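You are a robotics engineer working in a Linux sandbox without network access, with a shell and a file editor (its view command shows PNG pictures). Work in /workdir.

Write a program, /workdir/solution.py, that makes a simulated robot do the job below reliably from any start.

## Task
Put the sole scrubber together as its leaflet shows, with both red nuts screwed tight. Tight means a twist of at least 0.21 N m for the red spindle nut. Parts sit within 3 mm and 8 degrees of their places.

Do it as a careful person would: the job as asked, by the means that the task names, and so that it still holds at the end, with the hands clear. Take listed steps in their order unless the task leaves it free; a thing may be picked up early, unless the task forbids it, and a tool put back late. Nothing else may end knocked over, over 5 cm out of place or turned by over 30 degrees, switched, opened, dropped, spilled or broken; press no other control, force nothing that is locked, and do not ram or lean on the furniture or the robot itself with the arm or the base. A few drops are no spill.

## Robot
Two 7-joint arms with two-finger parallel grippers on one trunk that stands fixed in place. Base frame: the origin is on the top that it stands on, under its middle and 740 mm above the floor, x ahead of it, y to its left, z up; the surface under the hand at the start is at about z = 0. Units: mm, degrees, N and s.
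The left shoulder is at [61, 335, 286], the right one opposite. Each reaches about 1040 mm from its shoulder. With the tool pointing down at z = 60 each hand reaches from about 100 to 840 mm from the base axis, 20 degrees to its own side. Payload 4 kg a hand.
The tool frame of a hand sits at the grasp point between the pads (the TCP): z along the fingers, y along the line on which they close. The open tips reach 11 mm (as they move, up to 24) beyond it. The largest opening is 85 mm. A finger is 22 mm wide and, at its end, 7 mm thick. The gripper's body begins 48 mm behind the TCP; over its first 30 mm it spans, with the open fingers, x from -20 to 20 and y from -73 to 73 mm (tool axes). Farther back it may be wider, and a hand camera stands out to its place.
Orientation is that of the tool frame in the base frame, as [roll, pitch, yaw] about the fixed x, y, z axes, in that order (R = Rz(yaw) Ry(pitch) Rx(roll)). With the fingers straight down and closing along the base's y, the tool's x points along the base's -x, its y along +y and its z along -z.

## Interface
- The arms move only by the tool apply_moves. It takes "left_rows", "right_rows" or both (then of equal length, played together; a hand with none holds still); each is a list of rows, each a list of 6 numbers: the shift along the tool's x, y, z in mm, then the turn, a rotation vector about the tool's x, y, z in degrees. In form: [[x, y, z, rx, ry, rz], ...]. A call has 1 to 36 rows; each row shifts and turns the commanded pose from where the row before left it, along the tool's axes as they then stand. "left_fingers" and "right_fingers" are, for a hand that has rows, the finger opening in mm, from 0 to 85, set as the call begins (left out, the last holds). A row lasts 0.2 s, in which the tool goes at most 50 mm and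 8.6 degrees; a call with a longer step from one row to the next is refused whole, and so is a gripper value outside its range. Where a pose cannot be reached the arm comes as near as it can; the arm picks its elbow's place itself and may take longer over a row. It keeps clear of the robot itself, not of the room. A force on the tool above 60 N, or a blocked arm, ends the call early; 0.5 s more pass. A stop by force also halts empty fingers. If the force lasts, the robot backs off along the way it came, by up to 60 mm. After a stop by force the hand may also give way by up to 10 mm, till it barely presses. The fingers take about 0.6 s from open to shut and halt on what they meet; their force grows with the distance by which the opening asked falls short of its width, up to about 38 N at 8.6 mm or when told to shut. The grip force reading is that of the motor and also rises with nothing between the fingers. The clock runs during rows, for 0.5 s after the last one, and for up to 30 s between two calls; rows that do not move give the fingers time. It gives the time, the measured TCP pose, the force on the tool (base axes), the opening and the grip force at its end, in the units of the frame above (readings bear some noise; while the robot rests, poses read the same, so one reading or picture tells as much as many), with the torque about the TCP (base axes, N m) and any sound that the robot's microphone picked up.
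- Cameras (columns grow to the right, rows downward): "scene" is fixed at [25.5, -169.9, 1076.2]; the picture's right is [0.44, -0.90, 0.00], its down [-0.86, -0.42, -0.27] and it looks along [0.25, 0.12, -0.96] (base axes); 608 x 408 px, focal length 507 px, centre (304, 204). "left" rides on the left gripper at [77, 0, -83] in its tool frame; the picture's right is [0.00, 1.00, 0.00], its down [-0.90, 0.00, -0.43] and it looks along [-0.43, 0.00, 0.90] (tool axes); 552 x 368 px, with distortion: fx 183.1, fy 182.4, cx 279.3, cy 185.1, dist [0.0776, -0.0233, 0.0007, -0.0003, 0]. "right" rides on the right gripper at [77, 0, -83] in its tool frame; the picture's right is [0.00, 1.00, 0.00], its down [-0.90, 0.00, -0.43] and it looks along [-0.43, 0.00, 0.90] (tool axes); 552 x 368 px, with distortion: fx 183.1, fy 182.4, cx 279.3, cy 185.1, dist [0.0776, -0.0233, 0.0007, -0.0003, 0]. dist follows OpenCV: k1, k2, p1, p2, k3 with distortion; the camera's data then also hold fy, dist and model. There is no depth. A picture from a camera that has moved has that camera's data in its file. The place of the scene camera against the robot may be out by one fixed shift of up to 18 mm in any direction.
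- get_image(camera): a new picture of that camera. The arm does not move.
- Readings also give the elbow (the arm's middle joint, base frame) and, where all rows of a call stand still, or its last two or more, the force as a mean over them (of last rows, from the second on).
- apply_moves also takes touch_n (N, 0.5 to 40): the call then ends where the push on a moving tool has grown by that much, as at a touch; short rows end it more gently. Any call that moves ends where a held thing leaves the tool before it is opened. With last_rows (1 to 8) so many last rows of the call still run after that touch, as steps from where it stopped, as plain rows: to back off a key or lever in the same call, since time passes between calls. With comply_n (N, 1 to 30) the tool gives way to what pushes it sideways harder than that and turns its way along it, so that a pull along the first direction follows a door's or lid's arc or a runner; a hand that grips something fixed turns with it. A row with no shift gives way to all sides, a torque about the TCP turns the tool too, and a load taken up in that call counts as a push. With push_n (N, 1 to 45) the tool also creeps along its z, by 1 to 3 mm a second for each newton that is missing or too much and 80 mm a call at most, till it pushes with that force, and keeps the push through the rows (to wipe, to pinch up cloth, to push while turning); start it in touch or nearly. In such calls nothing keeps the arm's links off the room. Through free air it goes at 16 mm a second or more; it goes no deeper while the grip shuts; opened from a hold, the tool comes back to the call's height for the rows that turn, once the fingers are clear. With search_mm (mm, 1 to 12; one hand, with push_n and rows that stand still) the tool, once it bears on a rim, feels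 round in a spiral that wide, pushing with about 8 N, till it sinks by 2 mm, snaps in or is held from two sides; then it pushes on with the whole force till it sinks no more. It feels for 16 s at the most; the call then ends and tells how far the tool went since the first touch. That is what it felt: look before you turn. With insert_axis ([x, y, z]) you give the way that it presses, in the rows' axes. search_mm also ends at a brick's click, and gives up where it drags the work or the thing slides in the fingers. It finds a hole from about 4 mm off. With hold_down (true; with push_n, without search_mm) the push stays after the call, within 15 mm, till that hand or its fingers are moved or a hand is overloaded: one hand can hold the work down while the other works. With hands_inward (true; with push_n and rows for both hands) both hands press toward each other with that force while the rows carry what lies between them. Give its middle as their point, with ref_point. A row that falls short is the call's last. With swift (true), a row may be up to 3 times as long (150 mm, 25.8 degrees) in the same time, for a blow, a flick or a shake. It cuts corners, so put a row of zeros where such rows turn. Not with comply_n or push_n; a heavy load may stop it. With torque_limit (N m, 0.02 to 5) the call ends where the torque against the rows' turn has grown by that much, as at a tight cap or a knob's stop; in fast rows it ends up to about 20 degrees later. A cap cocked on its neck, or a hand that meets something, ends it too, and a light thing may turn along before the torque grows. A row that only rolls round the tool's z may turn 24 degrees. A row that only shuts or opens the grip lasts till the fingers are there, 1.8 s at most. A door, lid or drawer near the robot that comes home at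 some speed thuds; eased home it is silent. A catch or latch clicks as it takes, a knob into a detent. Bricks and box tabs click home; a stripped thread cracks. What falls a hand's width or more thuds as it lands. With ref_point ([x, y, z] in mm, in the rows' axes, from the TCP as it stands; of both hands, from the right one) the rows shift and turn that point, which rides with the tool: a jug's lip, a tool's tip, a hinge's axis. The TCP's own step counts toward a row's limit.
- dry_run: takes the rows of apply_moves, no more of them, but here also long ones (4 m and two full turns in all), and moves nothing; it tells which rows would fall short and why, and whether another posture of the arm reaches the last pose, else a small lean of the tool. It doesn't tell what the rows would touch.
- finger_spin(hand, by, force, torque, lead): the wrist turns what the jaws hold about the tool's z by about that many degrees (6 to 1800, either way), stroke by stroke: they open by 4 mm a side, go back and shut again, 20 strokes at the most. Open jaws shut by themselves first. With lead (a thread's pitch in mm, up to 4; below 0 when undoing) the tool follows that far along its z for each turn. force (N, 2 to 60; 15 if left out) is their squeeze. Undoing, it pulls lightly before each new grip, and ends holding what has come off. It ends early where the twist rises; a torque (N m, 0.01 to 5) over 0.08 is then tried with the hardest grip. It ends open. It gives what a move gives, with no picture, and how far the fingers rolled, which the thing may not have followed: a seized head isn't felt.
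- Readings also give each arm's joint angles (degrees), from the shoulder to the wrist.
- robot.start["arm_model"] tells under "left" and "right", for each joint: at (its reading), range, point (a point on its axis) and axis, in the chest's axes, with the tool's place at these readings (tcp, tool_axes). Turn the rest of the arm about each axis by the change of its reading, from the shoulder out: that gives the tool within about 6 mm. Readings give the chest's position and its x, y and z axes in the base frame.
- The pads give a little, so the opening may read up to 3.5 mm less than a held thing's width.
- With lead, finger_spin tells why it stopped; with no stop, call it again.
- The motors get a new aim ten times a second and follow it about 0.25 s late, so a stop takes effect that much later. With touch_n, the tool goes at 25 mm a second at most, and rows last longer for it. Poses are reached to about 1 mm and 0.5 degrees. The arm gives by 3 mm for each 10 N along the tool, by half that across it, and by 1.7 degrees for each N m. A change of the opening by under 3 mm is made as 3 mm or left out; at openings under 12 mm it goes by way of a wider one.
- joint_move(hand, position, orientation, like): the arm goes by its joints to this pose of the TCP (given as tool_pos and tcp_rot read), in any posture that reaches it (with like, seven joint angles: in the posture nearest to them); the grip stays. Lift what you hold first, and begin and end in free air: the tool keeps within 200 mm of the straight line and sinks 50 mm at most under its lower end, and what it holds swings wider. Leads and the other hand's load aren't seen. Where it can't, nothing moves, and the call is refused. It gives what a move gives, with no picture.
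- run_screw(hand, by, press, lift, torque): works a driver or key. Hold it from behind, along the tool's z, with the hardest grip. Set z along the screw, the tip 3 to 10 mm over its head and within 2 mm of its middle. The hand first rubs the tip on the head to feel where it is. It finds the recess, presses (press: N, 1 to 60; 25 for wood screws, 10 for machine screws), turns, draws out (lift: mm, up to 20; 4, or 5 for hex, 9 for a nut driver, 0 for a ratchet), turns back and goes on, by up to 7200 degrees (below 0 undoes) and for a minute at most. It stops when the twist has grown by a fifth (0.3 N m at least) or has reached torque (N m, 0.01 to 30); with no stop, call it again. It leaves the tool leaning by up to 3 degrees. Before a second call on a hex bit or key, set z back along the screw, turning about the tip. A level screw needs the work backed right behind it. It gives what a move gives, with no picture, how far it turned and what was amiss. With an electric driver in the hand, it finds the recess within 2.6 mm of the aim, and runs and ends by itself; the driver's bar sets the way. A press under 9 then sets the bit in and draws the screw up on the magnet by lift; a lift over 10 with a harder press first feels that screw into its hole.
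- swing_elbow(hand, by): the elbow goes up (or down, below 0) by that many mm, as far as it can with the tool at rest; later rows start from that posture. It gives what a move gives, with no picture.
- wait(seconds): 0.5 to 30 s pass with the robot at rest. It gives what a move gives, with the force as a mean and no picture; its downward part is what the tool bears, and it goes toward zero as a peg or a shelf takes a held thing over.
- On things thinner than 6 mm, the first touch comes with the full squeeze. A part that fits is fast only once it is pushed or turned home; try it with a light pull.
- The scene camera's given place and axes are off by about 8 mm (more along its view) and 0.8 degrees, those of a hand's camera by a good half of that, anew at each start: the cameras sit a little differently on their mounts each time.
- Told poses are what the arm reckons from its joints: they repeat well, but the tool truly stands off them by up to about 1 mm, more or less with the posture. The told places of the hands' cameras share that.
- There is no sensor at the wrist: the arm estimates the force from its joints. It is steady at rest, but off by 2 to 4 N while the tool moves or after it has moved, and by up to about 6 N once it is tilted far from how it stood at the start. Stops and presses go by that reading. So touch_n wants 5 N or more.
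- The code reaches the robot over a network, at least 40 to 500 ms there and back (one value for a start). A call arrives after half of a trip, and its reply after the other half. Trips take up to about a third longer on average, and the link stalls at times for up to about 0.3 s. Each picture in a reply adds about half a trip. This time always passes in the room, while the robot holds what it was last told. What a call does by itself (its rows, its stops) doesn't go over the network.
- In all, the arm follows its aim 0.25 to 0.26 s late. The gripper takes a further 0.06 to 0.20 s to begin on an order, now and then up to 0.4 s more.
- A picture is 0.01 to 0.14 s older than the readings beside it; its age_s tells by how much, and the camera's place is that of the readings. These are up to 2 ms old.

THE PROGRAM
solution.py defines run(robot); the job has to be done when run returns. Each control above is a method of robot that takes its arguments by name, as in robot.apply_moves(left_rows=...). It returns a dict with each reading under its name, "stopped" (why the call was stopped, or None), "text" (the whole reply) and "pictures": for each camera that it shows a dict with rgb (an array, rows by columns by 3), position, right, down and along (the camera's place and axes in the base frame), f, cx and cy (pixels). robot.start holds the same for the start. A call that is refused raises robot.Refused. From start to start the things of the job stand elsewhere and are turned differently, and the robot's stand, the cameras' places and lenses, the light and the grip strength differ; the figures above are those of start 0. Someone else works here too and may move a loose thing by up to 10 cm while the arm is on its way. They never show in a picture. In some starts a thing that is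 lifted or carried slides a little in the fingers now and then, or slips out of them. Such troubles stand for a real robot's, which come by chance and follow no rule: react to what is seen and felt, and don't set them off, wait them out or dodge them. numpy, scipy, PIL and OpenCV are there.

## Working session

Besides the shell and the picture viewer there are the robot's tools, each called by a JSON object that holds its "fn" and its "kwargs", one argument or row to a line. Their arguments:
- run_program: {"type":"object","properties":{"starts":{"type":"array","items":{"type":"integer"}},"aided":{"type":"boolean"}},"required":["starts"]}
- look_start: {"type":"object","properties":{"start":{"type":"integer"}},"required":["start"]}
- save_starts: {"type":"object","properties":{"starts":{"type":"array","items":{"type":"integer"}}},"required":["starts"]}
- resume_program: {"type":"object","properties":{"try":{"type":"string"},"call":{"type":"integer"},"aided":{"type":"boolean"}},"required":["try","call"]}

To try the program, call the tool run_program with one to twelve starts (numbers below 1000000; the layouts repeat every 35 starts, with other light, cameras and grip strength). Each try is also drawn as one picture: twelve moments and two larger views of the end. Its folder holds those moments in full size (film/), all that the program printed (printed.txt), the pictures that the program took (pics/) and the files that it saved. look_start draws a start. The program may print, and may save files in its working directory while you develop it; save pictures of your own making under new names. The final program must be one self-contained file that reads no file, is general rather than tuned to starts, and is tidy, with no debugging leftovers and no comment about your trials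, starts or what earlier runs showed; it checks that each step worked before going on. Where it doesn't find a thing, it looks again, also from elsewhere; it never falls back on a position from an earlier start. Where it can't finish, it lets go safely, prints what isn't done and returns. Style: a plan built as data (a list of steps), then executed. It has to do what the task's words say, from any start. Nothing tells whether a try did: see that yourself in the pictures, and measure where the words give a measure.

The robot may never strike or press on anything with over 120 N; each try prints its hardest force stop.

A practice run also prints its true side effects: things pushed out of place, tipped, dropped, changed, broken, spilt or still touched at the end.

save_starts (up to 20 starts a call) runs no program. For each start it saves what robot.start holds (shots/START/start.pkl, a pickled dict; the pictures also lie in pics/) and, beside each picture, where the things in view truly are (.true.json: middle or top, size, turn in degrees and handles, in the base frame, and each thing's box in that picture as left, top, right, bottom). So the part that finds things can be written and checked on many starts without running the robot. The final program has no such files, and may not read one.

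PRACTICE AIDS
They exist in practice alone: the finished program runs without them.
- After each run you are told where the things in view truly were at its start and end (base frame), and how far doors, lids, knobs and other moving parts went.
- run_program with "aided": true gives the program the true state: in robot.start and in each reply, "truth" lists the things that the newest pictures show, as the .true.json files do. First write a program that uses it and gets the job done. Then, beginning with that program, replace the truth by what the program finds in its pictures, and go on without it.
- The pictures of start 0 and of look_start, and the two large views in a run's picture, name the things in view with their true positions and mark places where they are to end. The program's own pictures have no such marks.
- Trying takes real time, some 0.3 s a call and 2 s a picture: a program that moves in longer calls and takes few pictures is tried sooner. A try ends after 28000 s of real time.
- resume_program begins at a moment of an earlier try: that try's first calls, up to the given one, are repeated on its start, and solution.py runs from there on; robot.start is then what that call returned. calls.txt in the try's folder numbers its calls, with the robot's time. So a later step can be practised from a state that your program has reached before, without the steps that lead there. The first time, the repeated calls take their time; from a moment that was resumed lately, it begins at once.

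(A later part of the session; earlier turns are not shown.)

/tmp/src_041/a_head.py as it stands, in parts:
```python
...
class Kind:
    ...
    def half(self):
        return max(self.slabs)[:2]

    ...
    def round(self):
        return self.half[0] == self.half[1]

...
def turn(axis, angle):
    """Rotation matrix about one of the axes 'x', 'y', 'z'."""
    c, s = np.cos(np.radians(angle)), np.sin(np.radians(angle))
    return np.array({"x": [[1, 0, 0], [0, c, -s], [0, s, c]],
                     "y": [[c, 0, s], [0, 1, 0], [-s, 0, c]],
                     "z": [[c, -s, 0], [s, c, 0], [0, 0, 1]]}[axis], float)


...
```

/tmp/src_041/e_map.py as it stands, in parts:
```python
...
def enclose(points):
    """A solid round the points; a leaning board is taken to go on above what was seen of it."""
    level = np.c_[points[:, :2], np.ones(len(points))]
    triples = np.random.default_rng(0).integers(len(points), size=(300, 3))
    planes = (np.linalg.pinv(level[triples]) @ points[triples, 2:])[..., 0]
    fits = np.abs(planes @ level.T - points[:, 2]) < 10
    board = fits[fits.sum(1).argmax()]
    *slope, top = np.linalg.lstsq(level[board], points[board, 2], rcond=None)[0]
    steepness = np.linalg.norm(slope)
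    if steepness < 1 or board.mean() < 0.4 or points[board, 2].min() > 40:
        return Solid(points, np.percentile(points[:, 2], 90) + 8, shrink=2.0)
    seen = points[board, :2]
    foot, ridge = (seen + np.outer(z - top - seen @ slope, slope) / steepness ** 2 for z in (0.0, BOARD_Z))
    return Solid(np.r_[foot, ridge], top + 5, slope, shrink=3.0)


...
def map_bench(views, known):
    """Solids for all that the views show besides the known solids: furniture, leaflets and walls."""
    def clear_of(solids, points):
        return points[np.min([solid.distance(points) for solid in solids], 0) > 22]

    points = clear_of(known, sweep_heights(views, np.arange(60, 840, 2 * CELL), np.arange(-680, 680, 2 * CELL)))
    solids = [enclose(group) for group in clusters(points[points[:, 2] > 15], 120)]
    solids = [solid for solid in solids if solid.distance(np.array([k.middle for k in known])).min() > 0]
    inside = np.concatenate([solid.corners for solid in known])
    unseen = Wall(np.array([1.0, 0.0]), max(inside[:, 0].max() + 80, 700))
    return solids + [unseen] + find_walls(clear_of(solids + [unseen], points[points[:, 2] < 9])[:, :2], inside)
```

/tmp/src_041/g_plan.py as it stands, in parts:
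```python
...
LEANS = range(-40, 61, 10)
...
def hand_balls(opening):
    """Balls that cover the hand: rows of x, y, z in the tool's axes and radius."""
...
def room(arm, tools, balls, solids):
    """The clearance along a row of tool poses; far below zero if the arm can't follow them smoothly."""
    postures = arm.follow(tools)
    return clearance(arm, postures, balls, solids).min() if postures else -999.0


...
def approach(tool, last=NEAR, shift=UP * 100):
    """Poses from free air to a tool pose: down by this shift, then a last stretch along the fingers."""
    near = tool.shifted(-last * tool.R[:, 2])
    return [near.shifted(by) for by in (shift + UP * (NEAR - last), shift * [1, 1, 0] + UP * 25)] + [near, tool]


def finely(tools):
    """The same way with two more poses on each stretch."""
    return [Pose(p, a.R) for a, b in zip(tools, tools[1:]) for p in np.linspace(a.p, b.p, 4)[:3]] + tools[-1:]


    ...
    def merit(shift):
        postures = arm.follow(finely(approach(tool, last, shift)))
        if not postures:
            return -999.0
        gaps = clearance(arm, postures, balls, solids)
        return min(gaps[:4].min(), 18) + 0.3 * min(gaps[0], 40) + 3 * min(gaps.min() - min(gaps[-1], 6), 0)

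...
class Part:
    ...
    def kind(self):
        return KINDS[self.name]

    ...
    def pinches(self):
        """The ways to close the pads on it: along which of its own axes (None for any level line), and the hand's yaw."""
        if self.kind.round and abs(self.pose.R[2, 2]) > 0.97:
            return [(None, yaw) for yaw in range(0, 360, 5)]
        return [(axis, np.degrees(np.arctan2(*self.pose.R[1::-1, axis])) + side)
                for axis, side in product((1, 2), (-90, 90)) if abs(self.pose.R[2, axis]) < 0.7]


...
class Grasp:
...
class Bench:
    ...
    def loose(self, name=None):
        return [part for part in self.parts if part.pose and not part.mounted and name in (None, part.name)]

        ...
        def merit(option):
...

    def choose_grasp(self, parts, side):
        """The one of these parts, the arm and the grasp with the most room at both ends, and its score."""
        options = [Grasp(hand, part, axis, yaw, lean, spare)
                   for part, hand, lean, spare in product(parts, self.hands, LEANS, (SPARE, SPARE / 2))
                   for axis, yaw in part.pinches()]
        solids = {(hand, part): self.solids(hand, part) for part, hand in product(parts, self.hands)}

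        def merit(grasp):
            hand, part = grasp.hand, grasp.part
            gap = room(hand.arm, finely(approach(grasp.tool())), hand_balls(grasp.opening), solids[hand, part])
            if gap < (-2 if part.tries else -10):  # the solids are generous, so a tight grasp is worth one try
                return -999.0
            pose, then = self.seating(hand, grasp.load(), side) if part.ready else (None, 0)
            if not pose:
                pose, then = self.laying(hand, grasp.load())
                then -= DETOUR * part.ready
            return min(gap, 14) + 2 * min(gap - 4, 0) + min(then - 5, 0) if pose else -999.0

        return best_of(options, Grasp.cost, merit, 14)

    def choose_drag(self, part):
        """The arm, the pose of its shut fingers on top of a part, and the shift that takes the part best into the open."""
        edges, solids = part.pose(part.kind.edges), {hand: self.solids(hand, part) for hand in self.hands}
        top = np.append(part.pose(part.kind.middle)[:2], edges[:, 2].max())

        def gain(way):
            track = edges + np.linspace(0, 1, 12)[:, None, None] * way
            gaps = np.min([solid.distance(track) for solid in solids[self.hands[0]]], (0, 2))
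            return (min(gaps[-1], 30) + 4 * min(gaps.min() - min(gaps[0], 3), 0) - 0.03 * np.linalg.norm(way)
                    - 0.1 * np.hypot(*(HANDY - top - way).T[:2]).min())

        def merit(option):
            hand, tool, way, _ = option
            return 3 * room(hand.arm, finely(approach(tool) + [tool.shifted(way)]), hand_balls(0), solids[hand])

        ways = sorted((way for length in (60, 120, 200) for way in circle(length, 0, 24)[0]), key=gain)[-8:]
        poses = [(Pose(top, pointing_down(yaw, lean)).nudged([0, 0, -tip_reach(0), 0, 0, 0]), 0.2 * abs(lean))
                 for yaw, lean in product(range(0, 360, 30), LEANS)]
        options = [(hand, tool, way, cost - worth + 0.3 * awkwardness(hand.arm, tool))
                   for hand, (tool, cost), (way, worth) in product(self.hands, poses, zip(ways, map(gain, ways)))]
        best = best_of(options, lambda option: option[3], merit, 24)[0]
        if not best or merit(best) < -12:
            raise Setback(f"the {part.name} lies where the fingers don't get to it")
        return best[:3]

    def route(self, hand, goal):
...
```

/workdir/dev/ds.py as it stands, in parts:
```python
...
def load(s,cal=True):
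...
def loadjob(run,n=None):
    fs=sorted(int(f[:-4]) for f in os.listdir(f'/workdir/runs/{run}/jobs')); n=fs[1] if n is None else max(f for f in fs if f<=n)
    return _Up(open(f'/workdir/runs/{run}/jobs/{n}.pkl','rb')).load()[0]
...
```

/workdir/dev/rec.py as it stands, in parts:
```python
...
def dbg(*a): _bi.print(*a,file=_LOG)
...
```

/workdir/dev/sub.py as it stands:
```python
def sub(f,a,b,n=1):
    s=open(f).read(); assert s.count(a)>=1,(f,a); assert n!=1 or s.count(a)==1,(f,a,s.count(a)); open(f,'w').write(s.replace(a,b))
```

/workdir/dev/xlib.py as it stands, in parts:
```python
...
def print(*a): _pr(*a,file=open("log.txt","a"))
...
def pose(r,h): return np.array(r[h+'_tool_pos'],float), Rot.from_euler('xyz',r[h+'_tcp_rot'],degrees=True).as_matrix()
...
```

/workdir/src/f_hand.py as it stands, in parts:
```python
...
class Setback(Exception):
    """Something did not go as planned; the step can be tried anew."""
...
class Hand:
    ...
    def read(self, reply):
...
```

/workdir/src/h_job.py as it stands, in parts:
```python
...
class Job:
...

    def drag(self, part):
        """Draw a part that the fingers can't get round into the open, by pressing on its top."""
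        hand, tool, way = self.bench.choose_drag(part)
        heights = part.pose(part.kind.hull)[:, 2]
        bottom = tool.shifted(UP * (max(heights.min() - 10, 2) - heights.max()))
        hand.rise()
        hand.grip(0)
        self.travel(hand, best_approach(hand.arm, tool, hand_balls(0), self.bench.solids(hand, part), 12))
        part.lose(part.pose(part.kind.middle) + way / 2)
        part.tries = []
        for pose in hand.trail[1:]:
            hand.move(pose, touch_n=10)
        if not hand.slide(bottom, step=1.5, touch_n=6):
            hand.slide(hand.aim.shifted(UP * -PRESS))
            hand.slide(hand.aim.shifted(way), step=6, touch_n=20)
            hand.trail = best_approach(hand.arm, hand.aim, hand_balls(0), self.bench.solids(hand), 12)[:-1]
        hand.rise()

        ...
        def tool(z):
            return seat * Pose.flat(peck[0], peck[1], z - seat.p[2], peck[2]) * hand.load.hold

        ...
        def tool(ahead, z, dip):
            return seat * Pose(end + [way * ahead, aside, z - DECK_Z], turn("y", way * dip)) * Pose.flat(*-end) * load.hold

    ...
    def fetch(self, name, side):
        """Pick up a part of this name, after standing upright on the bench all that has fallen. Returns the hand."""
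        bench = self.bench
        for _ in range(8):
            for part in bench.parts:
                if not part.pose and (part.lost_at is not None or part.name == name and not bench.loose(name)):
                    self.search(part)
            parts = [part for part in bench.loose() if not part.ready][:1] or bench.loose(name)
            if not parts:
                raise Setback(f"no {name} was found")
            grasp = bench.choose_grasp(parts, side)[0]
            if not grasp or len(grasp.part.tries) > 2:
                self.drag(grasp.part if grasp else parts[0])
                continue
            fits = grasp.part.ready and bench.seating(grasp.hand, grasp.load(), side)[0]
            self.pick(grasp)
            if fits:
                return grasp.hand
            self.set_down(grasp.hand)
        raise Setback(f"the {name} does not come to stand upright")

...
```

```bash
cd /workdir; cat > /tmp/i88b.py <<'E'
exec(open('/workdir/dev/ds.py').read())
job=loadjob('043_start88',305); b=job.bench
part=b.loose('white ring')[0]
res=[]
for hand in job.hands:
    solids=b.solids(hand,part)
    for lean,spare in product(LEANS,(16,8)):
        for axis,yaw in part.pinches()[::2]:
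            g=Grasp(hand,part,axis,yaw,lean,spare)
            r=room(hand.arm,finely(approach(g.tool())),hand_balls(g.opening),solids)
            r0=room(hand.arm,[g.tool()]*2,hand_balls(g.opening),solids)
            res.append((r,r0,hand.name,lean,spare,yaw))
for r in sorted(res,reverse=True)[:10]: print(r)
print()
for r in sorted(res,key=lambda r:-r[1])[:10]: print(r)
E
python /tmp/i88b.py; for d in runs/*_start18 runs/*_start53 runs/*_start123; do echo $d; grep -h "pick" $d/log.txt 2>/dev/null | grep -E "\[ ?6[0-9][0-9]" ; done; python - <<'E'
import json,glob
for f in glob.glob('/workdir/shots/18/pics/*scene*.true.json')[:1]:
    d=json.load(open(f))
    for t in (d if isinstance(d,list) else d['things']): 
        if 'leaf' in t['name'] or 'sheet' in t['name'] or 'card' in t['name']: print(t)
E
ls runs/043_start88
```

```text
(np.float64(-12.71090125660038), np.float64(-12.71090125660038), 'left', 0, 16, 30)
(np.float64(-12.71090125660038), np.float64(-12.71090125660038), 'left', 0, 8, 30)
(np.float64(-13.176336409476534), np.float64(-13.17633640947642), 'left', 0, 16, 150)
(np.float64(-13.176336409476534), np.float64(-13.17633640947642), 'left', 0, 8, 150)
(np.float64(-13.382969129785522), np.float64(-13.382969129785522), 'right', 60, 8, 180)
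(np.float64(-13.53084352535626), np.float64(-13.53084352535626), 'right', 60, 16, 180)
(np.float64(-13.784099373340155), np.float64(-13.784099373340155), 'right', 50, 8, 180)
(np.float64(-13.941272027678849), np.float64(-13.941272027678849), 'right', 50, 16, 180)
(np.float64(-13.999339124319874), np.float64(-13.999339124319874), 'left', 0, 8, 200)
(np.float64(-13.999339124319874), np.float64(-13.999339124319874), 'left', 0, 8, 20)

(np.float64(-15.9932706734389), np.float64(-10.460098251913593), 'left', 10, 8, 220)
(np.float64(-16.447653714722037), np.float64(-10.914481293196701), 'left', 10, 16, 220)
(np.float64(-17.539813376054212), np.float64(-11.099685966686252), 'left', 10, 8, 130)
(np.float64(-18.016958701214833), np.float64(-11.576831291846815), 'left', 10, 16, 130)
(np.float64(-12.71090125660038), np.float64(-12.71090125660038), 'left', 0, 16, 30)
(np.float64(-12.71090125660038), np.float64(-12.71090125660038), 'left', 0, 8, 30)
(np.float64(-13.176336409476534), np.float64(-13.17633640947642), 'left', 0, 16, 150)
(np.float64(-13.176336409476534), np.float64(-13.17633640947642), 'left', 0, 8, 150)
(np.float64(-13.382969129785522), np.float64(-13.382969129785522), 'right', 60, 8, 180)
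(np.float64(-13.53084352535626), np.float64(-13.53084352535626), 'right', 60, 16, 180)
runs/007_start18
runs/013_start18
runs/020_start18
pick left [619. 218.   0.] yaw 220 lean 10 gap -1.9
runs/027_start18
pick left [620. 218.   0.] yaw 220 lean 10 gap -3.3
runs/035_start18
pick left [620. 218.   0.] yaw 145 lean 0 spare 16.0 gap -7.0
pick left [620. 219.   0.] yaw 220 lean 10 spare 16.0 gap -6.8
runs/036_start53
pick left [620. 218.   0.] up [0. 0. 1.] axis None yaw 150 lean 0 spare 16.0 gap -6.8
pick left [620. 219.   0.] up [0. 0. 1.] axis None yaw 30 lean 0 spare 16.0 gap -7.1
runs/040_start123
pick left [620. 219.   0.] up [0. 0. 1.] axis None yaw 155 lean 0 spare 16.0 gap -7.4
{'name': 'scrubber leaflet', 'centre': [582.0, -70.0, 133.0], 'size': [420.0, 193.0, 265.0], 'yaw': -90.0, 'tilt': 0, 'foot_top_z': [0.0, 265.0], 'box': [134, 0, 350, 171]}
calls.txt
film
film.png
jobs
log.txt
pics
printed.txt
rec.pkl
solution.py
```

```bash
cd /workdir; for d in runs/035_start18 runs/036_start53 runs/040_start123; do echo $d; grep -h -B2 -A8 -E "pick left \[620" $d/log.txt | cut -c1-220 | head -40; done; cat runs/043_start88/printed.txt | tail -5 | cut -c1-300
```

```text
runs/035_start18
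  in: calls 7 foot 100.5 slid 0.6 seat [ 377.64 -150.97  101.  ] 90 truth ([378.0, -150.0, 110.0], -180.0, 0)
== #305 t=686.5 mount white ring 1
pick left [620. 218.   0.] yaw 145 lean 0 spare 16.0 gap -7.0
  slant [-50.   0. 160.]
  route 2
!! #313 t=709.1 SETBACK in pick: the tool did not arrive: stopped in row 2 (left hand): the force on the tool changed by as much as was asked; the commanded pose now lies on the row's line, as far along as the tool got
== #315 t=717.9 mount white ring 1
pick left [620. 219.   0.] yaw 220 lean 10 spare 16.0 gap -6.8
  slant [-50.   0. 160.]
  held #326 [619.2  217.97] 42.0 w 54.7 in tool [-3.6   0.   24.65] truth ([619.0, 219.0, 9.0], -47.0, 0)
  slant [-50.   0. 198.]
  in: calls 9 foot 100.5 slid 0.4 seat [377.93   9.03 101.  ] 0 truth ([378.0, 10.0, 110.0], -89.0, 0)
== #342 t=781.7 mount flange -1
pick right [169. 165.   0.] yaw 260 lean 0 spare 16.0 gap 26.5
  held #358 [169.32 164.63] -20.7 w 39.1 in tool [-0.48  0.   25.2 ] truth ([169.0, 165.0, 5.0], -112.0, 0)
  in: calls 5 foot 118.3 slid 1.1 seat [ 378.17 -151.15  119.  ] -90 truth ([378.0, -150.0, 124.0], 179.0, 0)
runs/036_start53
  in: calls 5 foot 100.9 slid 0.1 seat [ 378.21 -150.25  101.  ] 0 truth ([378.0, -150.0, 110.0], 91.0, 0)
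== #564 t=1590.3 mount white ring 1
pick left [620. 218.   0.] up [0. 0. 1.] axis None yaw 150 lean 0 spare 16.0 gap -6.8
  slant [-50.   0. 160.]
  route 2
!! #575 t=1622.9 SETBACK in pick: the tool did not arrive: stopped in row 2 (left hand): the force on the tool changed by as much as was asked; the commanded pose now lies on the row's line, as far along as the tool got
== #577 t=1631.9 mount white ring 1
pick left [620. 219.   0.] up [0. 0. 1.] axis None yaw 30 lean 0 spare 16.0 gap -7.1
  slant [-50.   0. 160.]
  held #588 [619.93 218.55] 43.4 w 53.9 in tool [ 0.22  0.   23.6 ] truth ([619.0, 219.0, 9.0], -47.0, 0)
  slant [-50.   0. 198.]
  in: calls 5 foot 101.1 slid 0.3 seat [378.34   8.86 101.  ] 180 truth ([378.0, 10.0, 110.0], 89.0, 0)
== #601 t=1705.1 mount flange -1
pick left [ 272. -110.    0.] up [0. 0. 1.] axis None yaw 0 lean 0 spare 16.0 gap 16.9
  held #613 [ 272.25 -110.  ] -1.9 w 40.0 in tool [-0.2 -0.  25.2] truth ([272.0, -109.0, 5.0], -93.0, 180)
  slant [-17.68  17.68 138.  ]
runs/040_start123
  in: calls 5 foot 101.0 slid 0.1 seat [ 378.06 -150.52  101.  ] 90 truth ([378.0, -150.0, 110.0], 180.0, 0)
== #320 t=804.7 mount white ring 1
pick left [620. 219.   0.] up [0. 0. 1.] axis None yaw 155 lean 0 spare 16.0 gap -7.4
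  slant [-50.   0. 160.]
  route 2
!! #328 t=828.6 SETBACK in pick: the tool did not arrive: stopped in row 2 (left hand): the force on the tool changed by as much as was asked; the commanded pose now lies on the row's line, as far along as the tool got
== #330 t=837.1 mount white ring 1
#330 DRAG white ring [619.77 218.99   9.  ] left [ 0.  0. -1.] [-60.   0.   0.]
  slant [-25.   0. 198.]
  slant [-50.   0. 138.]
#342 search white ring [589.77 218.99   9.  ]
Stopped, as the white ring lies where the fingers don't get to it. Not done: [('mount', 'white ring', 1), ('mount', 'flange', -1), ('mount', 'flange', 1), ('mount', 'guard', -1), ('mount', 'guard', 1), ('mount', 'nut', -1), ('tighten', 'nut', -1), ('mount', 'nut', 1), ('tighten', 'nut', 1)]
```

View /workdir/runs/043_start88/film.png

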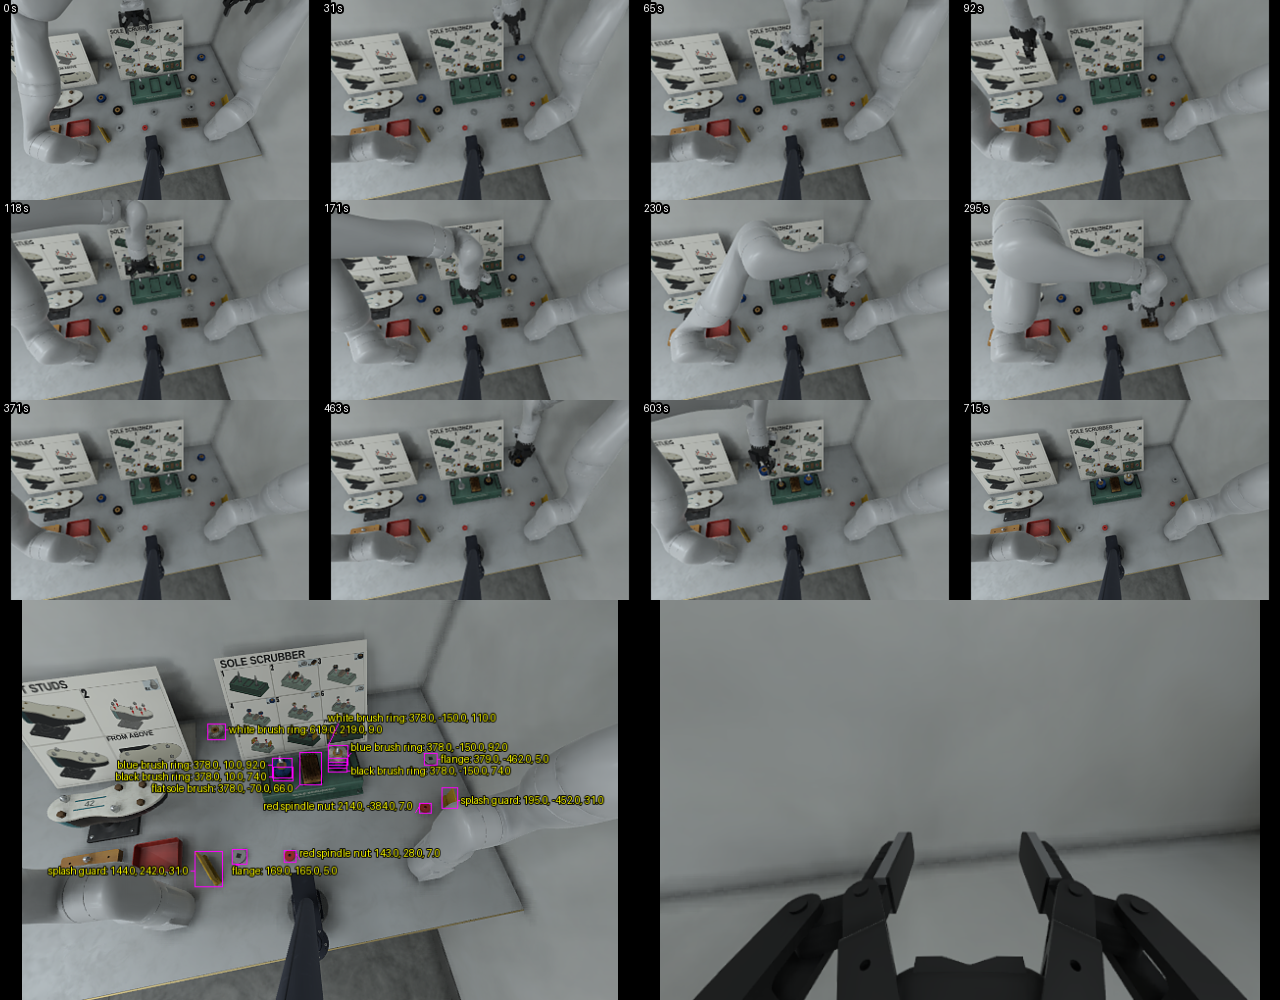

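```bash
cd /workdir; python dev/calls.py 036_start53 565 590 | cut -c1-260; python dev/calls.py 040_start123 322 330 | cut -c1-260
```

```text
565 t=1597.8 apply l 1 {'left_fingers': 71.0} p [ 449.   329.8 1026.2] r [-80.   0. -90.] w 70.8 g 0.0 F [ 1.4 -3.6 -0.5]   
566 t=1600.8 joint r   p [ 604.1 -215.4  573.6] r [129. -12. 100.] w 66.4 g 0.1 F [ 2.  -1.5  2.4] q [  9.   1.   3.  79. -13.  49.  92.]  
567 t=1603.5 joint r   p [ 448.6 -330.1 1026.2] r [80.  0. 90.] w 66.4 g 0.0 F [ 4.  -2.8  3.5] q [  0. -10.   1.  40.  -0.  50.  90.]  
568 t=1606.3 joint l   p [647.5 261.8 641.8] r [-136.  -26.  -71.] w 70.8 g 0.1 F [ 1.1 -2.1 -0.7] q [ 6. 10. -2. 53.  2. 67. 53.]  
569 t=1609.2 joint l   p [570.2 218.3 303.4] r [-180.   -0.  -30.] w 70.8 g 0.1 F [1.5 0.4 0.7] q [13. 30.  1. 67. -0. 83. 18.]  
570 t=1610.8 joint l   p [570.7 218.1 233. ] r [-180.    0.  -30.] w 70.8 g 0.0 F [1.2 0.  0.4] q [13. 32.  1. 76. -0. 72. 18.]  
571 dry_run every row is in reach
572 t=1612.3 apply l 1 {'left_fingers': 85.0} p [570.8 218.1 233.3] r [-180.   -0.  -30.] w 84.7 g 0.1 F [1.1 0.2 0.2]   
573 image left []
574 t=1619.6 apply l 5 {'touch_n': 12, 'left_fingers': 71.0} p [569.5 218.1  97.9] r [-180.    0.  -30.] w 70.8 g 0.0 F [0.1 0.5 1. ]   
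575 t=1622.9 apply l 2 {'touch_n': 12, 'left_fingers': 71.0} p [612.9 217.8  76.5] r [-180.   -1.  -30.] w 70.8 g 0.0 F [-0.6  0.9 -1.1]  stopped in row 2 (left hand): the force on the tool changed by as much 
576 t=1625.7 apply l 2 {'touch_n': 20} p [569.9 218.4  98.6] r [-180.    0.  -30.] w 70.8 g 0.1 F [ 1.9  0.8 -1.8]   
577 t=1631.9 apply l 5 {'touch_n': 20} p [570.3 218.8 233.6] r [-180.    0.  -30.] w 70.8 g 0.1 F [ 1.   0.1 -2.1]   
578 t=1638.7 apply l 1 {'left_fingers': 71.0} p [570.  218.6 233. ] r [-180.    0.  -30.] w 70.8 g 0.1 F [ 0.8 -0.1 -2.1]   
579 t=1645.8 joint l   p [570.2 218.5 232.7] r [-180.    0. -150.] w 70.8 g 0.0 F [ 0.9  0.2 -0.4] q [ 11.  32.  -2.  76.   1.  71. 137.]  
580 dry_run every row is in reach
581 t=1647.4 apply l 1 {'left_fingers': 85.0} p [570.2 218.5 232.7] r [-180.    0. -150.] w 84.7 g 0.1 F [ 1.1  0.1 -0.7]   
582 image left []
583 t=1654.7 apply l 5 {'touch_n': 12, 'left_fingers': 71.0} p [570.  219.   97.3] r [-180.    0. -150.] w 70.8 g 0.2 F [1.1 0.5 0.1]   
584 t=1657.7 apply l 2 {'touch_n': 12, 'left_fingers': 71.0} p [619.7 219.   72.5] r [-180.    0. -150.] w 70.8 g 0.0 F [-1.1  1.2 -0.6]   
585 image left []
586 t=1661.8 apply l 11 {'touch_n': 8} p [619.9 218.8  23.5] r [-180.    0. -150.] w 70.8 g 0.0 F [-0.2  1.  -0.4]   
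587 t=1664.1 apply l 1 {'left_fingers': 0.0} p [620.1 218.7  23.6] r [-180.    0. -150.] w 53.9 g 30.2 F [ 0.   1.  -0.5]   
588 image left []
589 t=1666.1 apply l 1 {'touch_n': 20} p [620.6 218.6  35.6] r [-180.    0. -150.] w 53.9 g 30.9 F [-0.1  1.2 -1.6]   
590 t=1669.2 apply l 2 {'touch_n': 20} p [570.4 219.1  60.7] r [-180.    0. -150.] w 53.9 g 30.7 F [ 1.4  1.2 -1.2]   
322 t=814.1 joint l   p [378.9 -39.  292.3] r [180.   0. -19.] w 71.6 g 0.2 F [ 0.4 -3.  -0.1] q [ 49.  25.   0.  77.  -0.  78. -30.]  
323 t=817.1 joint l   p [569.5 219.2 232.9] r [-180.    0.  -25.] w 71.6 g 0.1 F [ 0.1 -1.4  0.6] q [12. 32.  1. 76. -0. 72. 13.]  
324 dry_run every row is in reach
325 t=818.6 apply l 1 {'left_fingers': 85.0} p [569.4 219.  232.9] r [-180.    0.  -25.] w 85.2 g 0.1 F [ 0.2 -1.4  0.3]   
326 image left []
327 t=825.6 apply l 5 {'touch_n': 12, 'left_fingers': 71.0} p [569.6 219.4  97.9] r [-180.    0.  -25.] w 71.2 g 0.0 F [ 0.7 -1.5 -0.4]   
328 t=828.6 apply l 2 {'touch_n': 12, 'left_fingers': 71.0} p [608.6 218.9  78.5] r [-180.   -1.  -25.] w 71.2 g 0.0 F [-2.2 -3.1  0.5]  stopped in row 2 (left hand): the force on the tool changed by as much 
329 t=831.0 apply l 2 {'touch_n': 20} p [569.7 218.5  98.1] r [-180.   -0.  -25.] w 71.2 g 0.1 F [ 1.8  0.3 -0.5]   
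330 t=837.1 apply l 5 {'touch_n': 20} p [569.8 218.9 232.7] r [-180.   -0.  -25.] w 71.2 g 0.1 F [-0.9 -0.9 -0.6]   
```

```bash
cd /workdir; cat > /tmp/boards.py <<'E'
exec(open('/workdir/dev/ds.py').read())
import json
out=[]
for d in sorted(glob.glob('/workdir/runs/04[0-3]_*')+glob.glob('/workdir/runs/03[6-9]_*')):
    run=os.path.basename(d); s=int(run.split('start')[1])
    try: job=loadjob(run)
    except Exception as e: continue
    b=job.bench
    if not b.others: continue
    L=None
    for f in glob.glob(f'/workdir/shots/{s%35}/pics/*.true.json'):
        j=json.load(open(f))
        for t in (j if isinstance(j,list) else j['things']):
            if t['name']=='scrubber leaflet': L=t
    if L is None: print(run,'none'); continue
    c=np.array(L['centre']); along=turn('z',L['yaw'])[:,0]
    boards=[x for x in b.others if np.linalg.norm(x.slope)>0.5]
    far=max(p.pose.p[0]+p.kind.half[0] for p in b.parts if p.pose)
    near=[x for x in boards if abs((x.middle-c)@along)<210]
    if not near: print(run,'no board',c); continue
    pr=np.concatenate([(x.corners-c[:2])@along[:2] for x in near])
    print(run,s%35,c,L['yaw'],len(near),'excess %.0f %.0f'%(-pr.min()-210,pr.max()-210),'far %.0f'%far,[(w.normals[w.offsets.argmin()].round(2).tolist(),round(w.offsets.min())) for w in b.others if isinstance(w,Wall)])
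E
python /tmp/boards.py | sort -k2 -n
```

```text
036_start35 0 [630. -35. 133.] -90.0 1 excess 10 13 far 569 [([-1.0, -0.0], -700), ([0.0, 1.0], -491)]
036_start41 none
036_start42 none
036_start44 none
036_start47 none
037_start35 0 [630. -35. 133.] -90.0 1 excess 13 12 far 569 [([-1.0, -0.0], -700), ([0.0, 1.0], -495)]
037_start41 none
037_start42 none
037_start47 none
038_start70 0 [630. -35. 133.] -90.0 1 excess 17 16 far 569 [([-1.0, -0.0], -700), ([0.0, 1.0], -491)]
038_start75 none
038_start76 none
038_start77 none
038_start79 none
039_start105 0 [630. -35. 133.] -90.0 1 excess 14 16 far 569 [([-1.0, -0.0], -700), ([0.0, 1.0], -491)]
039_start110 none
039_start111 none
039_start112 none
039_start114 none
039_start116 none
040_start117 none
040_start118 none
040_start140 0 [630. -35. 133.] -90.0 1 excess 14 12 far 570 [([-1.0, -0.0], -700), ([0.0, 1.0], -495)]
041_start117 none
041_start75 none
041_start77 none
042_start117 none
042_start75 none
043_start81 none
043_start82 none
043_start83 none
037_start36 1 [627. -25. 133.] -89.0 1 excess 13 14 far 624 [([-1.0, -0.0], -704), ([0.0, 1.0], -495)]
038_start71 1 [627. -25. 133.] -89.0 1 excess 12 9 far 624 [([-1.0, -0.0], -704), ([0.0, 1.0], -491)]
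039_start106 1 [627. -25. 133.] -89.0 1 excess 16 13 far 624 [([-1.0, -0.0], -703), ([0.0, 1.0], -491)]
040_start141 1 [627. -25. 133.] -89.0 1 excess 12 9 far 624 [([-1.0, -0.0], -704), ([0.0, 1.0], -491)]
041_start71 1 [627. -25. 133.] -89.0 1 excess 12 14 far 499 [([-1.0, -0.0], -700), ([0.0, 1.0], -491)]
042_start71 1 [627. -25. 133.] -89.0 1 excess 12 9 far 499 [([-1.0, -0.0], -700), ([0.0, 1.0], -491)]
037_start37 2 [570.  28. 133.] -91.0 1 excess 13 15 far 576 [([-1.0, -0.0], -700), ([0.0, 1.0], -443)]
038_start72 2 [570.  28. 133.] -91.0 1 excess 10 12 far 577 [([-1.0, -0.0], -700), ([0.0, 1.0], -447)]
039_start107 2 [570.  28. 133.] -91.0 1 excess 10 12 far 576 [([-1.0, -0.0], -700), ([0.0, 1.0], -443)]
043_start142 2 [570.  28. 133.] -91.0 1 excess 10 7 far 576 [([-1.0, -0.0], -700), ([0.0, 1.0], -443)]
037_start38 3 [623. -36. 133.] -90.0 1 excess 15 14 far 505 [([-1.0, -0.0], -700), ([0.0, 1.0], -495)]
038_start73 3 [623. -36. 133.] -90.0 1 excess 10 10 far 504 [([-1.0, -0.0], -700), ([0.0, 1.0], -495)]
039_start108 3 [623. -36. 133.] -90.0 1 excess 10 14 far 505 [([-1.0, -0.0], -700), ([0.0, 1.0], -491)]
043_start143 3 [623. -36. 133.] -90.0 1 excess 14 12 far 504 [([-1.0, -0.0], -700), ([0.0, 1.0], -495)]
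038_start74 4 [631.  -2. 133.] -90.0 1 excess 12 20 far 566 [([-1.0, -0.0], -700), ([0.0, 1.0], -491)]
039_start109 4 [631.  -2. 133.] -90.0 1 excess 9 32 far 565 [([-1.0, -0.0], -700), ([0.0, 1.0], -491)]
038_start78 8 [ 582. -170.  133.] -90.0 1 excess 12 12 far 555 [([-1.0, -0.0], -700), ([0.0, 1.0], -647)]
039_start113 8 [ 582. -170.  133.] -90.0 1 excess 12 13 far 554 [([-1.0, -0.0], -700), ([0.0, 1.0], -647)]
036_start45 10 [627.   3. 133.] -93.0 1 excess 13 12 far 669 [([-1.0, -0.0], -750), ([0.0, 1.0], -491)]
037_start45 10 [627.   3. 133.] -93.0 1 excess 14 12 far 669 [([-1.0, -0.0], -750), ([0.0, 1.0], -491)]
039_start115 10 [627.   3. 133.] -93.0 1 excess 18 13 far 670 [([-1.0, -0.0], -751), ([0.0, 1.0], -495)]
043_start80 10 [627.   3. 133.] -93.0 1 excess 13 13 far 670 [([-1.0, -0.0], -750), ([0.0, 1.0], -495)]
036_start49 14 [634.   1. 133.] -90.0 1 excess 13 11 far 493 [([-1.0, -0.0], -700), ([0.0, 1.0], -495)]
037_start49 14 [634.   1. 133.] -90.0 1 excess 17 12 far 494 [([-1.0, -0.0], -700), ([0.0, 1.0], -495)]
040_start119 14 [634.   1. 133.] -90.0 1 excess 9 11 far 494 [([-1.0, -0.0], -700), ([0.0, 1.0], -491)]
043_start84 14 [634.   1. 133.] -90.0 1 excess 9 15 far 494 [([-1.0, -0.0], -700), ([0.0, 1.0], -495)]
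036_start50 15 [632. -20. 133.] -90.0 1 excess 10 15 far 592 [([-1.0, -0.0], -700), ([0.0, 1.0], -495)]
040_start120 15 [632. -20. 133.] -90.0 1 excess 11 11 far 593 [([-1.0, -0.0], -700), ([0.0, 1.0], -491)]
043_start85 15 [632. -20. 133.] -90.0 1 excess 14 15 far 592 [([-1.0, -0.0], -700), ([0.0, 1.0], -491)]
036_start51 16 [623.   8. 133.] -93.0 1 excess 14 7 far 557 [([-1.0, -0.0], -700), ([0.0, 1.0], -443)]
037_start51 16 [623.   8. 133.] -93.0 1 excess 11 11 far 557 [([-1.0, -0.0], -700), ([0.0, 1.0], -443)]
040_start121 16 [623.   8. 133.] -93.0 1 excess 12 11 far 557 [([-1.0, -0.0], -700), ([0.0, 1.0], -443)]
043_start86 16 [623.   8. 133.] -93.0 1 excess 11 14 far 557 [([-1.0, -0.0], -700), ([0.0, 1.0], -443)]
036_start52 17 [582. -70. 133.] -90.0 1 excess 12 29 far 626 [([-1.0, -0.0], -700), ([0.0, 1.0], -543)]
037_start52 17 [582. -70. 133.] -90.0 1 excess 16 16 far 627 [([-1.0, -0.0], -700), ([0.0, 1.0], -543)]
040_start122 17 [582. -70. 133.] -90.0 1 excess 16 12 far 625 [([-1.0, -0.0], -700), ([0.0, 1.0], -543)]
043_start87 17 [582. -70. 133.] -90.0 1 excess 16 24 far 625 [([-1.0, -0.0], -700), ([0.0, 1.0], -543)]
036_start53 18 [582. -70. 133.] -90.0 1 excess 17 14 far 648 [([-1.0, -0.0], -728), ([0.0, 1.0], -543)]
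040_start123 18 [582. -70. 133.] -90.0 1 excess 21 19 far 647 [([-1.0, -0.0], -727), ([0.0, 1.0], -543)]
043_start88 18 [582. -70. 133.] -90.0 1 excess 21 13 far 648 [([-1.0, -0.0], -728), ([0.0, 1.0], -543)]
036_start54 19 [ 619. -150.  133.] -90.0 1 excess 13 14 far 561 [([-1.0, -0.0], -700), ([0.0, 1.0], -591)]
037_start54 19 [ 619. -150.  133.] -90.0 1 excess 12 12 far 561 [([-1.0, -0.0], -700), ([0.0, 1.0], -591)]
040_start124 19 [ 619. -150.  133.] -90.0 1 excess 13 12 far 562 [([-1.0, -0.0], -700), ([0.0, 1.0], -591)]
043_start89 19 [ 619. -150.  133.] -90.0 1 excess 13 14 far 561 [([-1.0, -0.0], -700), ([0.0, 1.0], -595)]
```

```bash
cd /workdir; cp -r src /tmp/src_043; cat dev/hooks.py | head -120; cat dev/sub.py
```

```text
# ---- dev hooks
import pickle as _pk, os as _os, sys as _sys, json as _js, io as _io
def _kindof(n):
    for k,v in {'black brush':'black ring','blue brush':'blue ring','white brush':'white ring','flange':'flange','nut':'nut','guard':'guard','sole brush':'brush'}.items():
        if k in n: return v
def _near(name,p):
    c=[t for t in REC.truth if _kindof(t['name'])==name]
    if not c: return None
    t=min(c,key=lambda t:np.linalg.norm(np.array(t['centre'])-p)); return t['centre'],t['yaw'],t['tilt']
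def _wrapm(cls,name,pre=None,post=None):
    f=getattr(cls,name); static=isinstance(cls.__dict__[name],staticmethod)
    def g(*a,**k):
        if pre: pre(*a,**k)
        try: r=f(*a,**k)
        except Setback as e:
            if not getattr(e,'told',0): e.told=1; dbg(f'!! #{REC.n} t={REC.clock} SETBACK in {name}:',e)
            raise
        if post: post(r,*a,**k)
        return r
    setattr(cls,name,staticmethod(g) if static else g)
def _wrapf(name,post):
    f=globals()[name]
    def g(*a,**k):
        r=f(*a,**k); post(r,*a,**k); return r
    globals()[name]=g
class _Pk(_pk.Pickler):
    def persistent_id(s,o):
        if o is REC: return 'REC'
        if isinstance(o,type) and globals().get(o.__name__) is o and o.__module__==Job.__module__: return 'cls:'+o.__name__
class _Up(_pk.Unpickler):
    def persistent_load(s,i): return REC if i=='REC' else globals()[i[4:]]
def _save(job):
    _os.makedirs('jobs',exist_ok=True)
    with open(f'jobs/{REC.n}.pkl','wb') as f: _Pk(f).dump((job,REC.step))
_wrapm(Job,'attempt',lambda j,*a:setattr(REC,'step',REC.step+1))
_wrapm(Job,'mount',lambda j,n,s:dbg(f'== #{REC.n} t={REC.clock} mount',n,s))
_wrapm(Job,'tighten',lambda j,n,s:dbg(f'== #{REC.n} t={REC.clock} tighten',n,s))
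_wrapm(Job,'recover',_save); _wrapm(Job,'travel')
_wrapm(Job,'search',lambda j,p:(setattr(REC,'last',p.lost_at),dbg(f'#{REC.n} search',p.name,p.lost_at)),lambda r,j,p:dbg(f'#{REC.n}  found',p.pose and (p.pose(p.kind.middle),p.pose.R[2],p.pose.R[:,0]),'truth',p.pose and _near(p.name,p.pose.p)))
_wrapm(Job,'look_round',lambda j,p,**k:dbg(f'#{REC.n} look_round',p))
_wrapm(Bench,'choose_drag',None,lambda r,b,p:dbg(f'#{REC.n} DRAG',p.name,p.pose(p.kind.middle),r[0].name,r[1].R[:,2],r[2]))
_wrapf('on_seat',lambda r,v,n,s:r or dbg(f'!! #{REC.n} NOT ON SEAT',n,len(v)))
_wrapm(Job,'set_down',lambda j,h:dbg(f'#{REC.n} set_down'))
_wrapm(Job,'survey',None,lambda r,j:dbg('survey',{h:(P.p,round(P.yaw,2)) for h,P in j.bench.housing.items()},'missing',[p.name for p in j.bench.parts if not p.pose],'solids',len(j.bench.others)))
_wrapm(Job,'update',None,lambda r,j,v,*a:(r and len(v)<20) and dbg('update changed',[(p.name,p.pose and p.pose.p[:2].round()) for p in j.bench.parts if not p.mounted]))
_wrapm(Job,'pick',lambda j,g:dbg(f'pick {g.hand.name} {g.part.pose.p.round()} up {g.part.pose.R[2].round(1)} axis {g.axis} yaw {g.yaw%360:.0f} lean {g.lean} spare {g.spare} gap {room(g.hand.arm,finely(approach(g.tool())),hand_balls(g.opening),j.bench.solids(g.hand,g.part)):.1f}'))
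_wrapm(Job,'take',None,lambda r,g:dbg(f'  held #{REC.n}',g.part.pose.p[:2],round(g.part.pose.yaw,1),'w',g.hand.width,'in tool',g.hand.load.hold.inverse().p,'truth',_near(g.part.name,g.part.pose.p)))
_wrapf('best_approach',lambda r,a,t,*x:np.hypot(*(r[0].p-r[2].p)[:2])>1 and dbg('  slant',r[0].p-r[2].p))
_wrapm(Job,'insert',lambda j,h,seat:(setattr(REC,'n0',REC.n),setattr(REC,'hz',h.load.hold.p[2]),setattr(REC,'load',h.load)),
       lambda r,j,h,seat:dbg('  in: calls',REC.n-REC.n0,'foot %.1f slid %.1f'%(REC.foot,REC.load.hold.p[2]-REC.hz),'seat',seat.p,round(seat.yaw),'truth',_near(REC.name,seat.p)))
_wrapm(Hand,'let_go',lambda h:(setattr(REC,'foot',h.foot),setattr(REC,'name',h.load.part.name)))
_wrapm(Bench,'route',None,lambda r,b,h,g:len(r)>1 and dbg('  route',len(r)))
def _ny(h): return [(t['centre'][2],t['yaw']) for t in REC.truth if 'nut' in t['name'] and np.hypot(*(h.tool.p-t['centre'])[:2])<9]
_wrapm(Hand,'stroke',None,lambda r,h,t,a,*x:dbg('  stroke',a,r,'z',h.tool.p[2],'q3',h.joints[2],_ny(h)))
_wrapf('on_seat',lambda r,v,n,s:n=='nut' and v and dbg('  nut at','%.1f %.2f'%(lambda f:(f[0].p[2],np.median(f[1])))(Silhouettes(v,n).fit(s,RISE)),'want',s.p[2]))
def sub(f,a,b,n=1):
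    s=open(f).read(); assert s.count(a)>=1,(f,a); assert n!=1 or s.count(a)==1,(f,a,s.count(a)); open(f,'w').write(s.replace(a,b))
```

```bash
cd /workdir; cat > /tmp/e1.py <<'E'
exec(open('dev/sub.py').read())
sub('src/g_plan.py','def choose_grasp(self, parts, side):','def choose_grasp(self, parts, side, last_resort=False):')
sub('src/g_plan.py',"""            if gap < (-2 if part.tries else -10):  # the solids are generous, so a tight grasp is worth one try
""","""            if gap < (-22 if last_resort else -2 if part.tries else -10):  # the solids are generous, and a touch stops the hand
""")
sub('src/g_plan.py','''        if not best or merit(best) < -12:
            raise Setback(f"the {part.name} lies where the fingers don't get to it")
        return best[:3]
''','''        return best[:3] if best and merit(best) > -12 else None
''')
sub('src/g_plan.py','''and the shift that takes the part best into the open."""''','''and the shift that best takes it into the open; or None."""''')
sub('src/h_job.py','''    def drag(self, part):
        """Draw a part that the fingers can't get round into the open, by pressing on its top."""
        hand, tool, way = self.bench.choose_drag(part)
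''','''    def drag(self, part, hand, tool, way):
        """Draw a part that the fingers can't get round into the open, by pressing on its top."""
''')
sub('src/h_job.py','''            if not grasp or len(grasp.part.tries) > 2:
                self.drag(grasp.part if grasp else parts[0])
                continue
''','''            part = grasp.part if grasp else parts[0]
            drag = (not grasp or len(part.tries) > 2) and bench.choose_drag(part)
            if drag:
                self.drag(part, *drag)
                continue
            grasp = grasp or bench.choose_grasp(parts, side, last_resort=True)[0]
            if not grasp:
                raise Setback(f"the {part.name} lies where the fingers don't get to it")
''')
sub('src/e_map.py','''    seen = points[board, :2]
''','''    seen, edgeways = points[board, :2], np.array([-slope[1], slope[0]]) / steepness
    spread = seen @ edgeways  # the sweep blurs a board's edges outward
    seen = seen + np.outer(np.clip(spread, spread.min() + 5, spread.max() - 5) - spread, edgeways)
''')
sub('src/e_map.py','inside[:, 0].max() + 80','inside[:, 0].max() + 60')
sub('dev/hooks.py',"lambda r,b,p:dbg(f'#{REC.n} DRAG',p.name,p.pose(p.kind.middle),r[0].name,r[1].R[:,2],r[2])","lambda r,b,p:dbg(f'#{REC.n} DRAG',p.name,p.pose(p.kind.middle),r and (r[0].name,r[1].R[:,2],r[2]))")
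E
python /tmp/e1.py; ./mk.sh; echo '["043_start88/jobs/305.pkl"]' > dev/resume.json; echo 1 > dev/resume_steps.json; cat dev/rec.py | tail -50; for s in 80 81 87 82; do N=60 dev/dig2.sh runs/043_start$s | grep -B3 -A6 '!!' | cut -c1-200 | head -70; done
```

```text
# ---- dev recorder
import pickle as _pk, time as _tm, builtins as _bi, traceback as _tb
_LOG=open('log.txt','a',buffering=1)
def dbg(*a): _bi.print(*a,file=_LOG)
np.set_printoptions(precision=2,suppress=True,linewidth=220)
class _Rec:
    def __init__(s,robot):
        s._r=robot; s.Refused=robot.Refused; s.start=robot.start; s.f=open('rec.pkl','wb'); s.n=0; s.truth=[]; s.clock=0; s.step=-1; s._dump('start',{},robot.start)
    def _dump(s,name,kw,r):
        if isinstance(r,dict):
            r=dict(r); r['pictures']={c:dict(P,rgb=cv2.imencode('.png',P['rgb'])[1]) for c,P in r.get('pictures',{}).items()}
            for c in ('left','right','scene'): r.pop(c,None)
            if r.get('truth'): s.truth=r['truth']
            s.clock=r.get('clock',s.clock)
        _pk.dump((name,kw,r),s.f); s.f.flush()
    def __getattr__(s,name):
        def call(**kw):
            s.n+=1
            try: r=getattr(s._r,name)(**kw)
            except s.Refused as e:
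                dbg(f'#{s.n} REFUSED',name,e); s._dump(name,kw,str(e)); raise
            s._dump(name,kw,r)
            extra=[l for l in r['text'].split('\n') if any(k in l for k in ('sound','leant','heard','thud','crack','microphone'))]
            if (r.get('stopped') and 'as much as was asked' not in r['stopped'] and 'torque grew' not in r['stopped']) or extra: dbg(f'#{s.n} t={s.clock} {name} STOP',r.get('stopped'),extra)
            return r
        return call
_run=run
def _resume():
    """resume.json: list of saved job files; the one whose tool poses match robot.start is used."""
    for f in _js.load(open('/workdir/dev/resume.json')):
        job,step=_Up(open('/workdir/runs/'+f,'rb')).load()
        if all(np.linalg.norm(h.tool.p-REC.start[h.name+'_tool_pos'])<1.0 for h in job.hands): return job,step
def run(robot):
    global REC, Job, PLAN
    REC=_Rec(robot)
    try:
        if robot.start['clock']<1: return _run(REC)
        job,step=_resume(); [p.tries.clear() for p in job.bench.parts]; REC.step=step-1; dbg('resumed at step',step)
        for s in ([('survey',)]+PLAN)[step:step+_js.load(open('/workdir/dev/resume_steps.json'))]:
            t=job.attempt(*s)
            if t: dbg('STOPPED',t); break
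    except Exception:
        dbg(_tb.format_exc()); raise
=== runs/043_start80
== #61 t=115.9 mount flange -1
pick left [ 299. -195. 0.] up [0. 0. 1.] axis None yaw 140 lean 0 spare 16.0 gap 14.5
!! #73 t=166.4 SETBACK in take: the fingers did not close well on the flange
#109 found (([ 223.84, -140.42, 4.5 ]), ([0., 0., 1.]), ([-0.23, -0.97, 0. ])) truth ([224.0, -140.0, 5.0], -104.0, 0)
pick right [178. 70. 0.] up [0. 0. 1.] axis None yaw 255 lean 0 spare 16.0 gap 43.7
== #139 t=356.9 mount flange 1
pick right [275. 13. 0.] up [0. 0. 1.] axis None yaw 240 lean 0 spare 16.0 gap 29.6
== #165 t=408.0 mount brush 0
pick left [ 188. -217. 0.] up [0. 0. 1.] axis 1 yaw 153 lean 0 spare 16.0 gap 29.7
== #202 t=486.4 mount black ring -1
pick right [ 624. -276. 0.] up [0. 0. 1.] axis None yaw 125 lean -10 spare 16.0 gap 16.8
!! #215 t=519.6 SETBACK in pick: the black ring was not seen where it lay
#253 found (([ 623.19, -275.23, 9. ]), ([0., 0., 1.]), ([-1., 0., 0.])) truth ([623.0, -275.0, 9.0], 53.0, 0)
pick right [160. 288. 0.] up [0. 0. 1.] axis None yaw 200 lean -20 spare 16.0 gap 14.1
pick right [ 623. -275. 0.] up [0. 0. 1.] axis None yaw 50 lean -10 spare 16.0 gap 16.9
== #320 t=786.4 mount blue ring -1
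pick right [386. 194. 0.] up [0. 0. 1.] axis None yaw 240 lean 0 spare 16.0 gap 21.2
pick right [ 419. -247. 0.] up [0. 0. 1.] axis None yaw 205 lean 0 spare 16.0 gap 14.1
== #144 t=335.0 mount black ring -1
pick right [180. 190. 0.] up [0. 0. 1.] axis None yaw 255 lean 0 spare 16.0 gap 46.1
pick left [151. -65. 0.] up [0. 0. 1.] axis None yaw 105 lean 0 spare 16.0 gap 44.4
!! #184 t=418.3 SETBACK in pick: the black ring was not seen where it lay
#214 found (([150.78, -64.16, 9. ]), ([0., 0., 1.]), ([0.01, 1. , 0. ])) truth ([151.0, -65.0, 9.0], -177.0, 0)
pick left [151. -64. 0.] up [0. 0. 1.] axis None yaw 5 lean 0 spare 16.0 gap 15.9
== #245 t=599.6 mount blue ring -1
pick left [571. 261. 0.] up [0. 0. 1.] axis None yaw 125 lean 0 spare 16.0 gap 15.9
pick right [ 438. -404. 0.] up [0. 0. 1.] axis None yaw 165 lean 0 spare 16.0 gap 14.6
== #309 t=738.8 mount white ring -1
--
== #570 t=1324.2 tighten nut -1
== #692 t=1581.6 mount nut 1
pick left [441. 364. 0.] up [0. 0. 1.] axis None yaw 320 lean 40 spare 16.0 gap 10.7
!! #722 t=1646.7 SETBACK in mount: the nut is not in its seat
== #733 t=1683.7 tighten nut 1
=== runs/043_start87
== #64 t=146.7 mount flange -1
pick right [191. 83. 0.] up [0. 0. 1.] axis None yaw 250 lean 0 spare 16.0 gap 43.7
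!! #77 t=197.6 SETBACK in pick: the flange was not seen where it lay
#110 found (([190.77, 25.4 , 4.5 ]), ([0., 0., 1.]), ([-0.89, -0.47, 0. ])) truth ([191.0, 26.0, 5.0], -153.0, 0)
pick right [221. 246. 0.] up [0. 0. 1.] axis None yaw 255 lean 0 spare 16.0 gap 42.1
== #140 t=391.4 mount flange 1
pick right [ 384. -277. 0.] up [0. 0. 1.] axis None yaw 235 lean 0 spare 16.0 gap 14.2
== #171 t=458.3 mount brush 0
pick left [ 225. -133. 0.] up [0. 0. 1.] axis 1 yaw 85 lean 0 spare 16.0 gap 28.9
--
== #536 t=1327.0 tighten nut -1
== #677 t=1609.9 mount nut 1
pick left [ 48. -218. 0.] up [0. 0. 1.] axis None yaw 35 lean 30 spare 16.0 gap 17.2
!! #712 t=1676.0 SETBACK in mount: the nut is not in its seat
== #721 t=1700.7 tighten nut 1
pick left [ 407. -261. 0.] up [0. 0. 1.] axis 1 yaw 150 lean 0 spare 16.0 gap 37.6
== #144 t=329.3 mount black ring -1
pick right [226. 198. 0.] up [0. 0. 1.] axis None yaw 255 lean 0 spare 16.0 gap 45.6
!! #158 t=363.0 SETBACK in pick: the fingers met something on their way to the black ring
pick right [ 323. -377. 0.] up [0. 0. 1.] axis None yaw 170 lean -10 spare 16.0 gap 21.4
pick right [226. 199. 0.] up [0. 0. 1.] axis None yaw 145 lean 0 spare 16.0 gap 42.5
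!! #198 t=442.4 SETBACK in pick: the black ring was not seen where it lay
#232 found (([281.92, 195.15, 9. ]), ([0., 0., 1.]), ([-1. , 0.01, 0. ])) truth ([282.0, 195.0, 9.0], -105.0, 0)
pick right [282. 195. 0.] up [0. 0. 1.] axis None yaw 355 lean 0 spare 16.0 gap 31.6
== #262 t=640.4 mount blue ring -1
pick right [ 513. -414. 0.] up [0. 0. 1.] axis None yaw 215 lean 0 spare 16.0 gap 15.7
pick left [439. 253. 0.] up [0. 0. 1.] axis None yaw 170 lean 0 spare 16.0 gap 42.0
== #322 t=775.0 mount white ring -1
```

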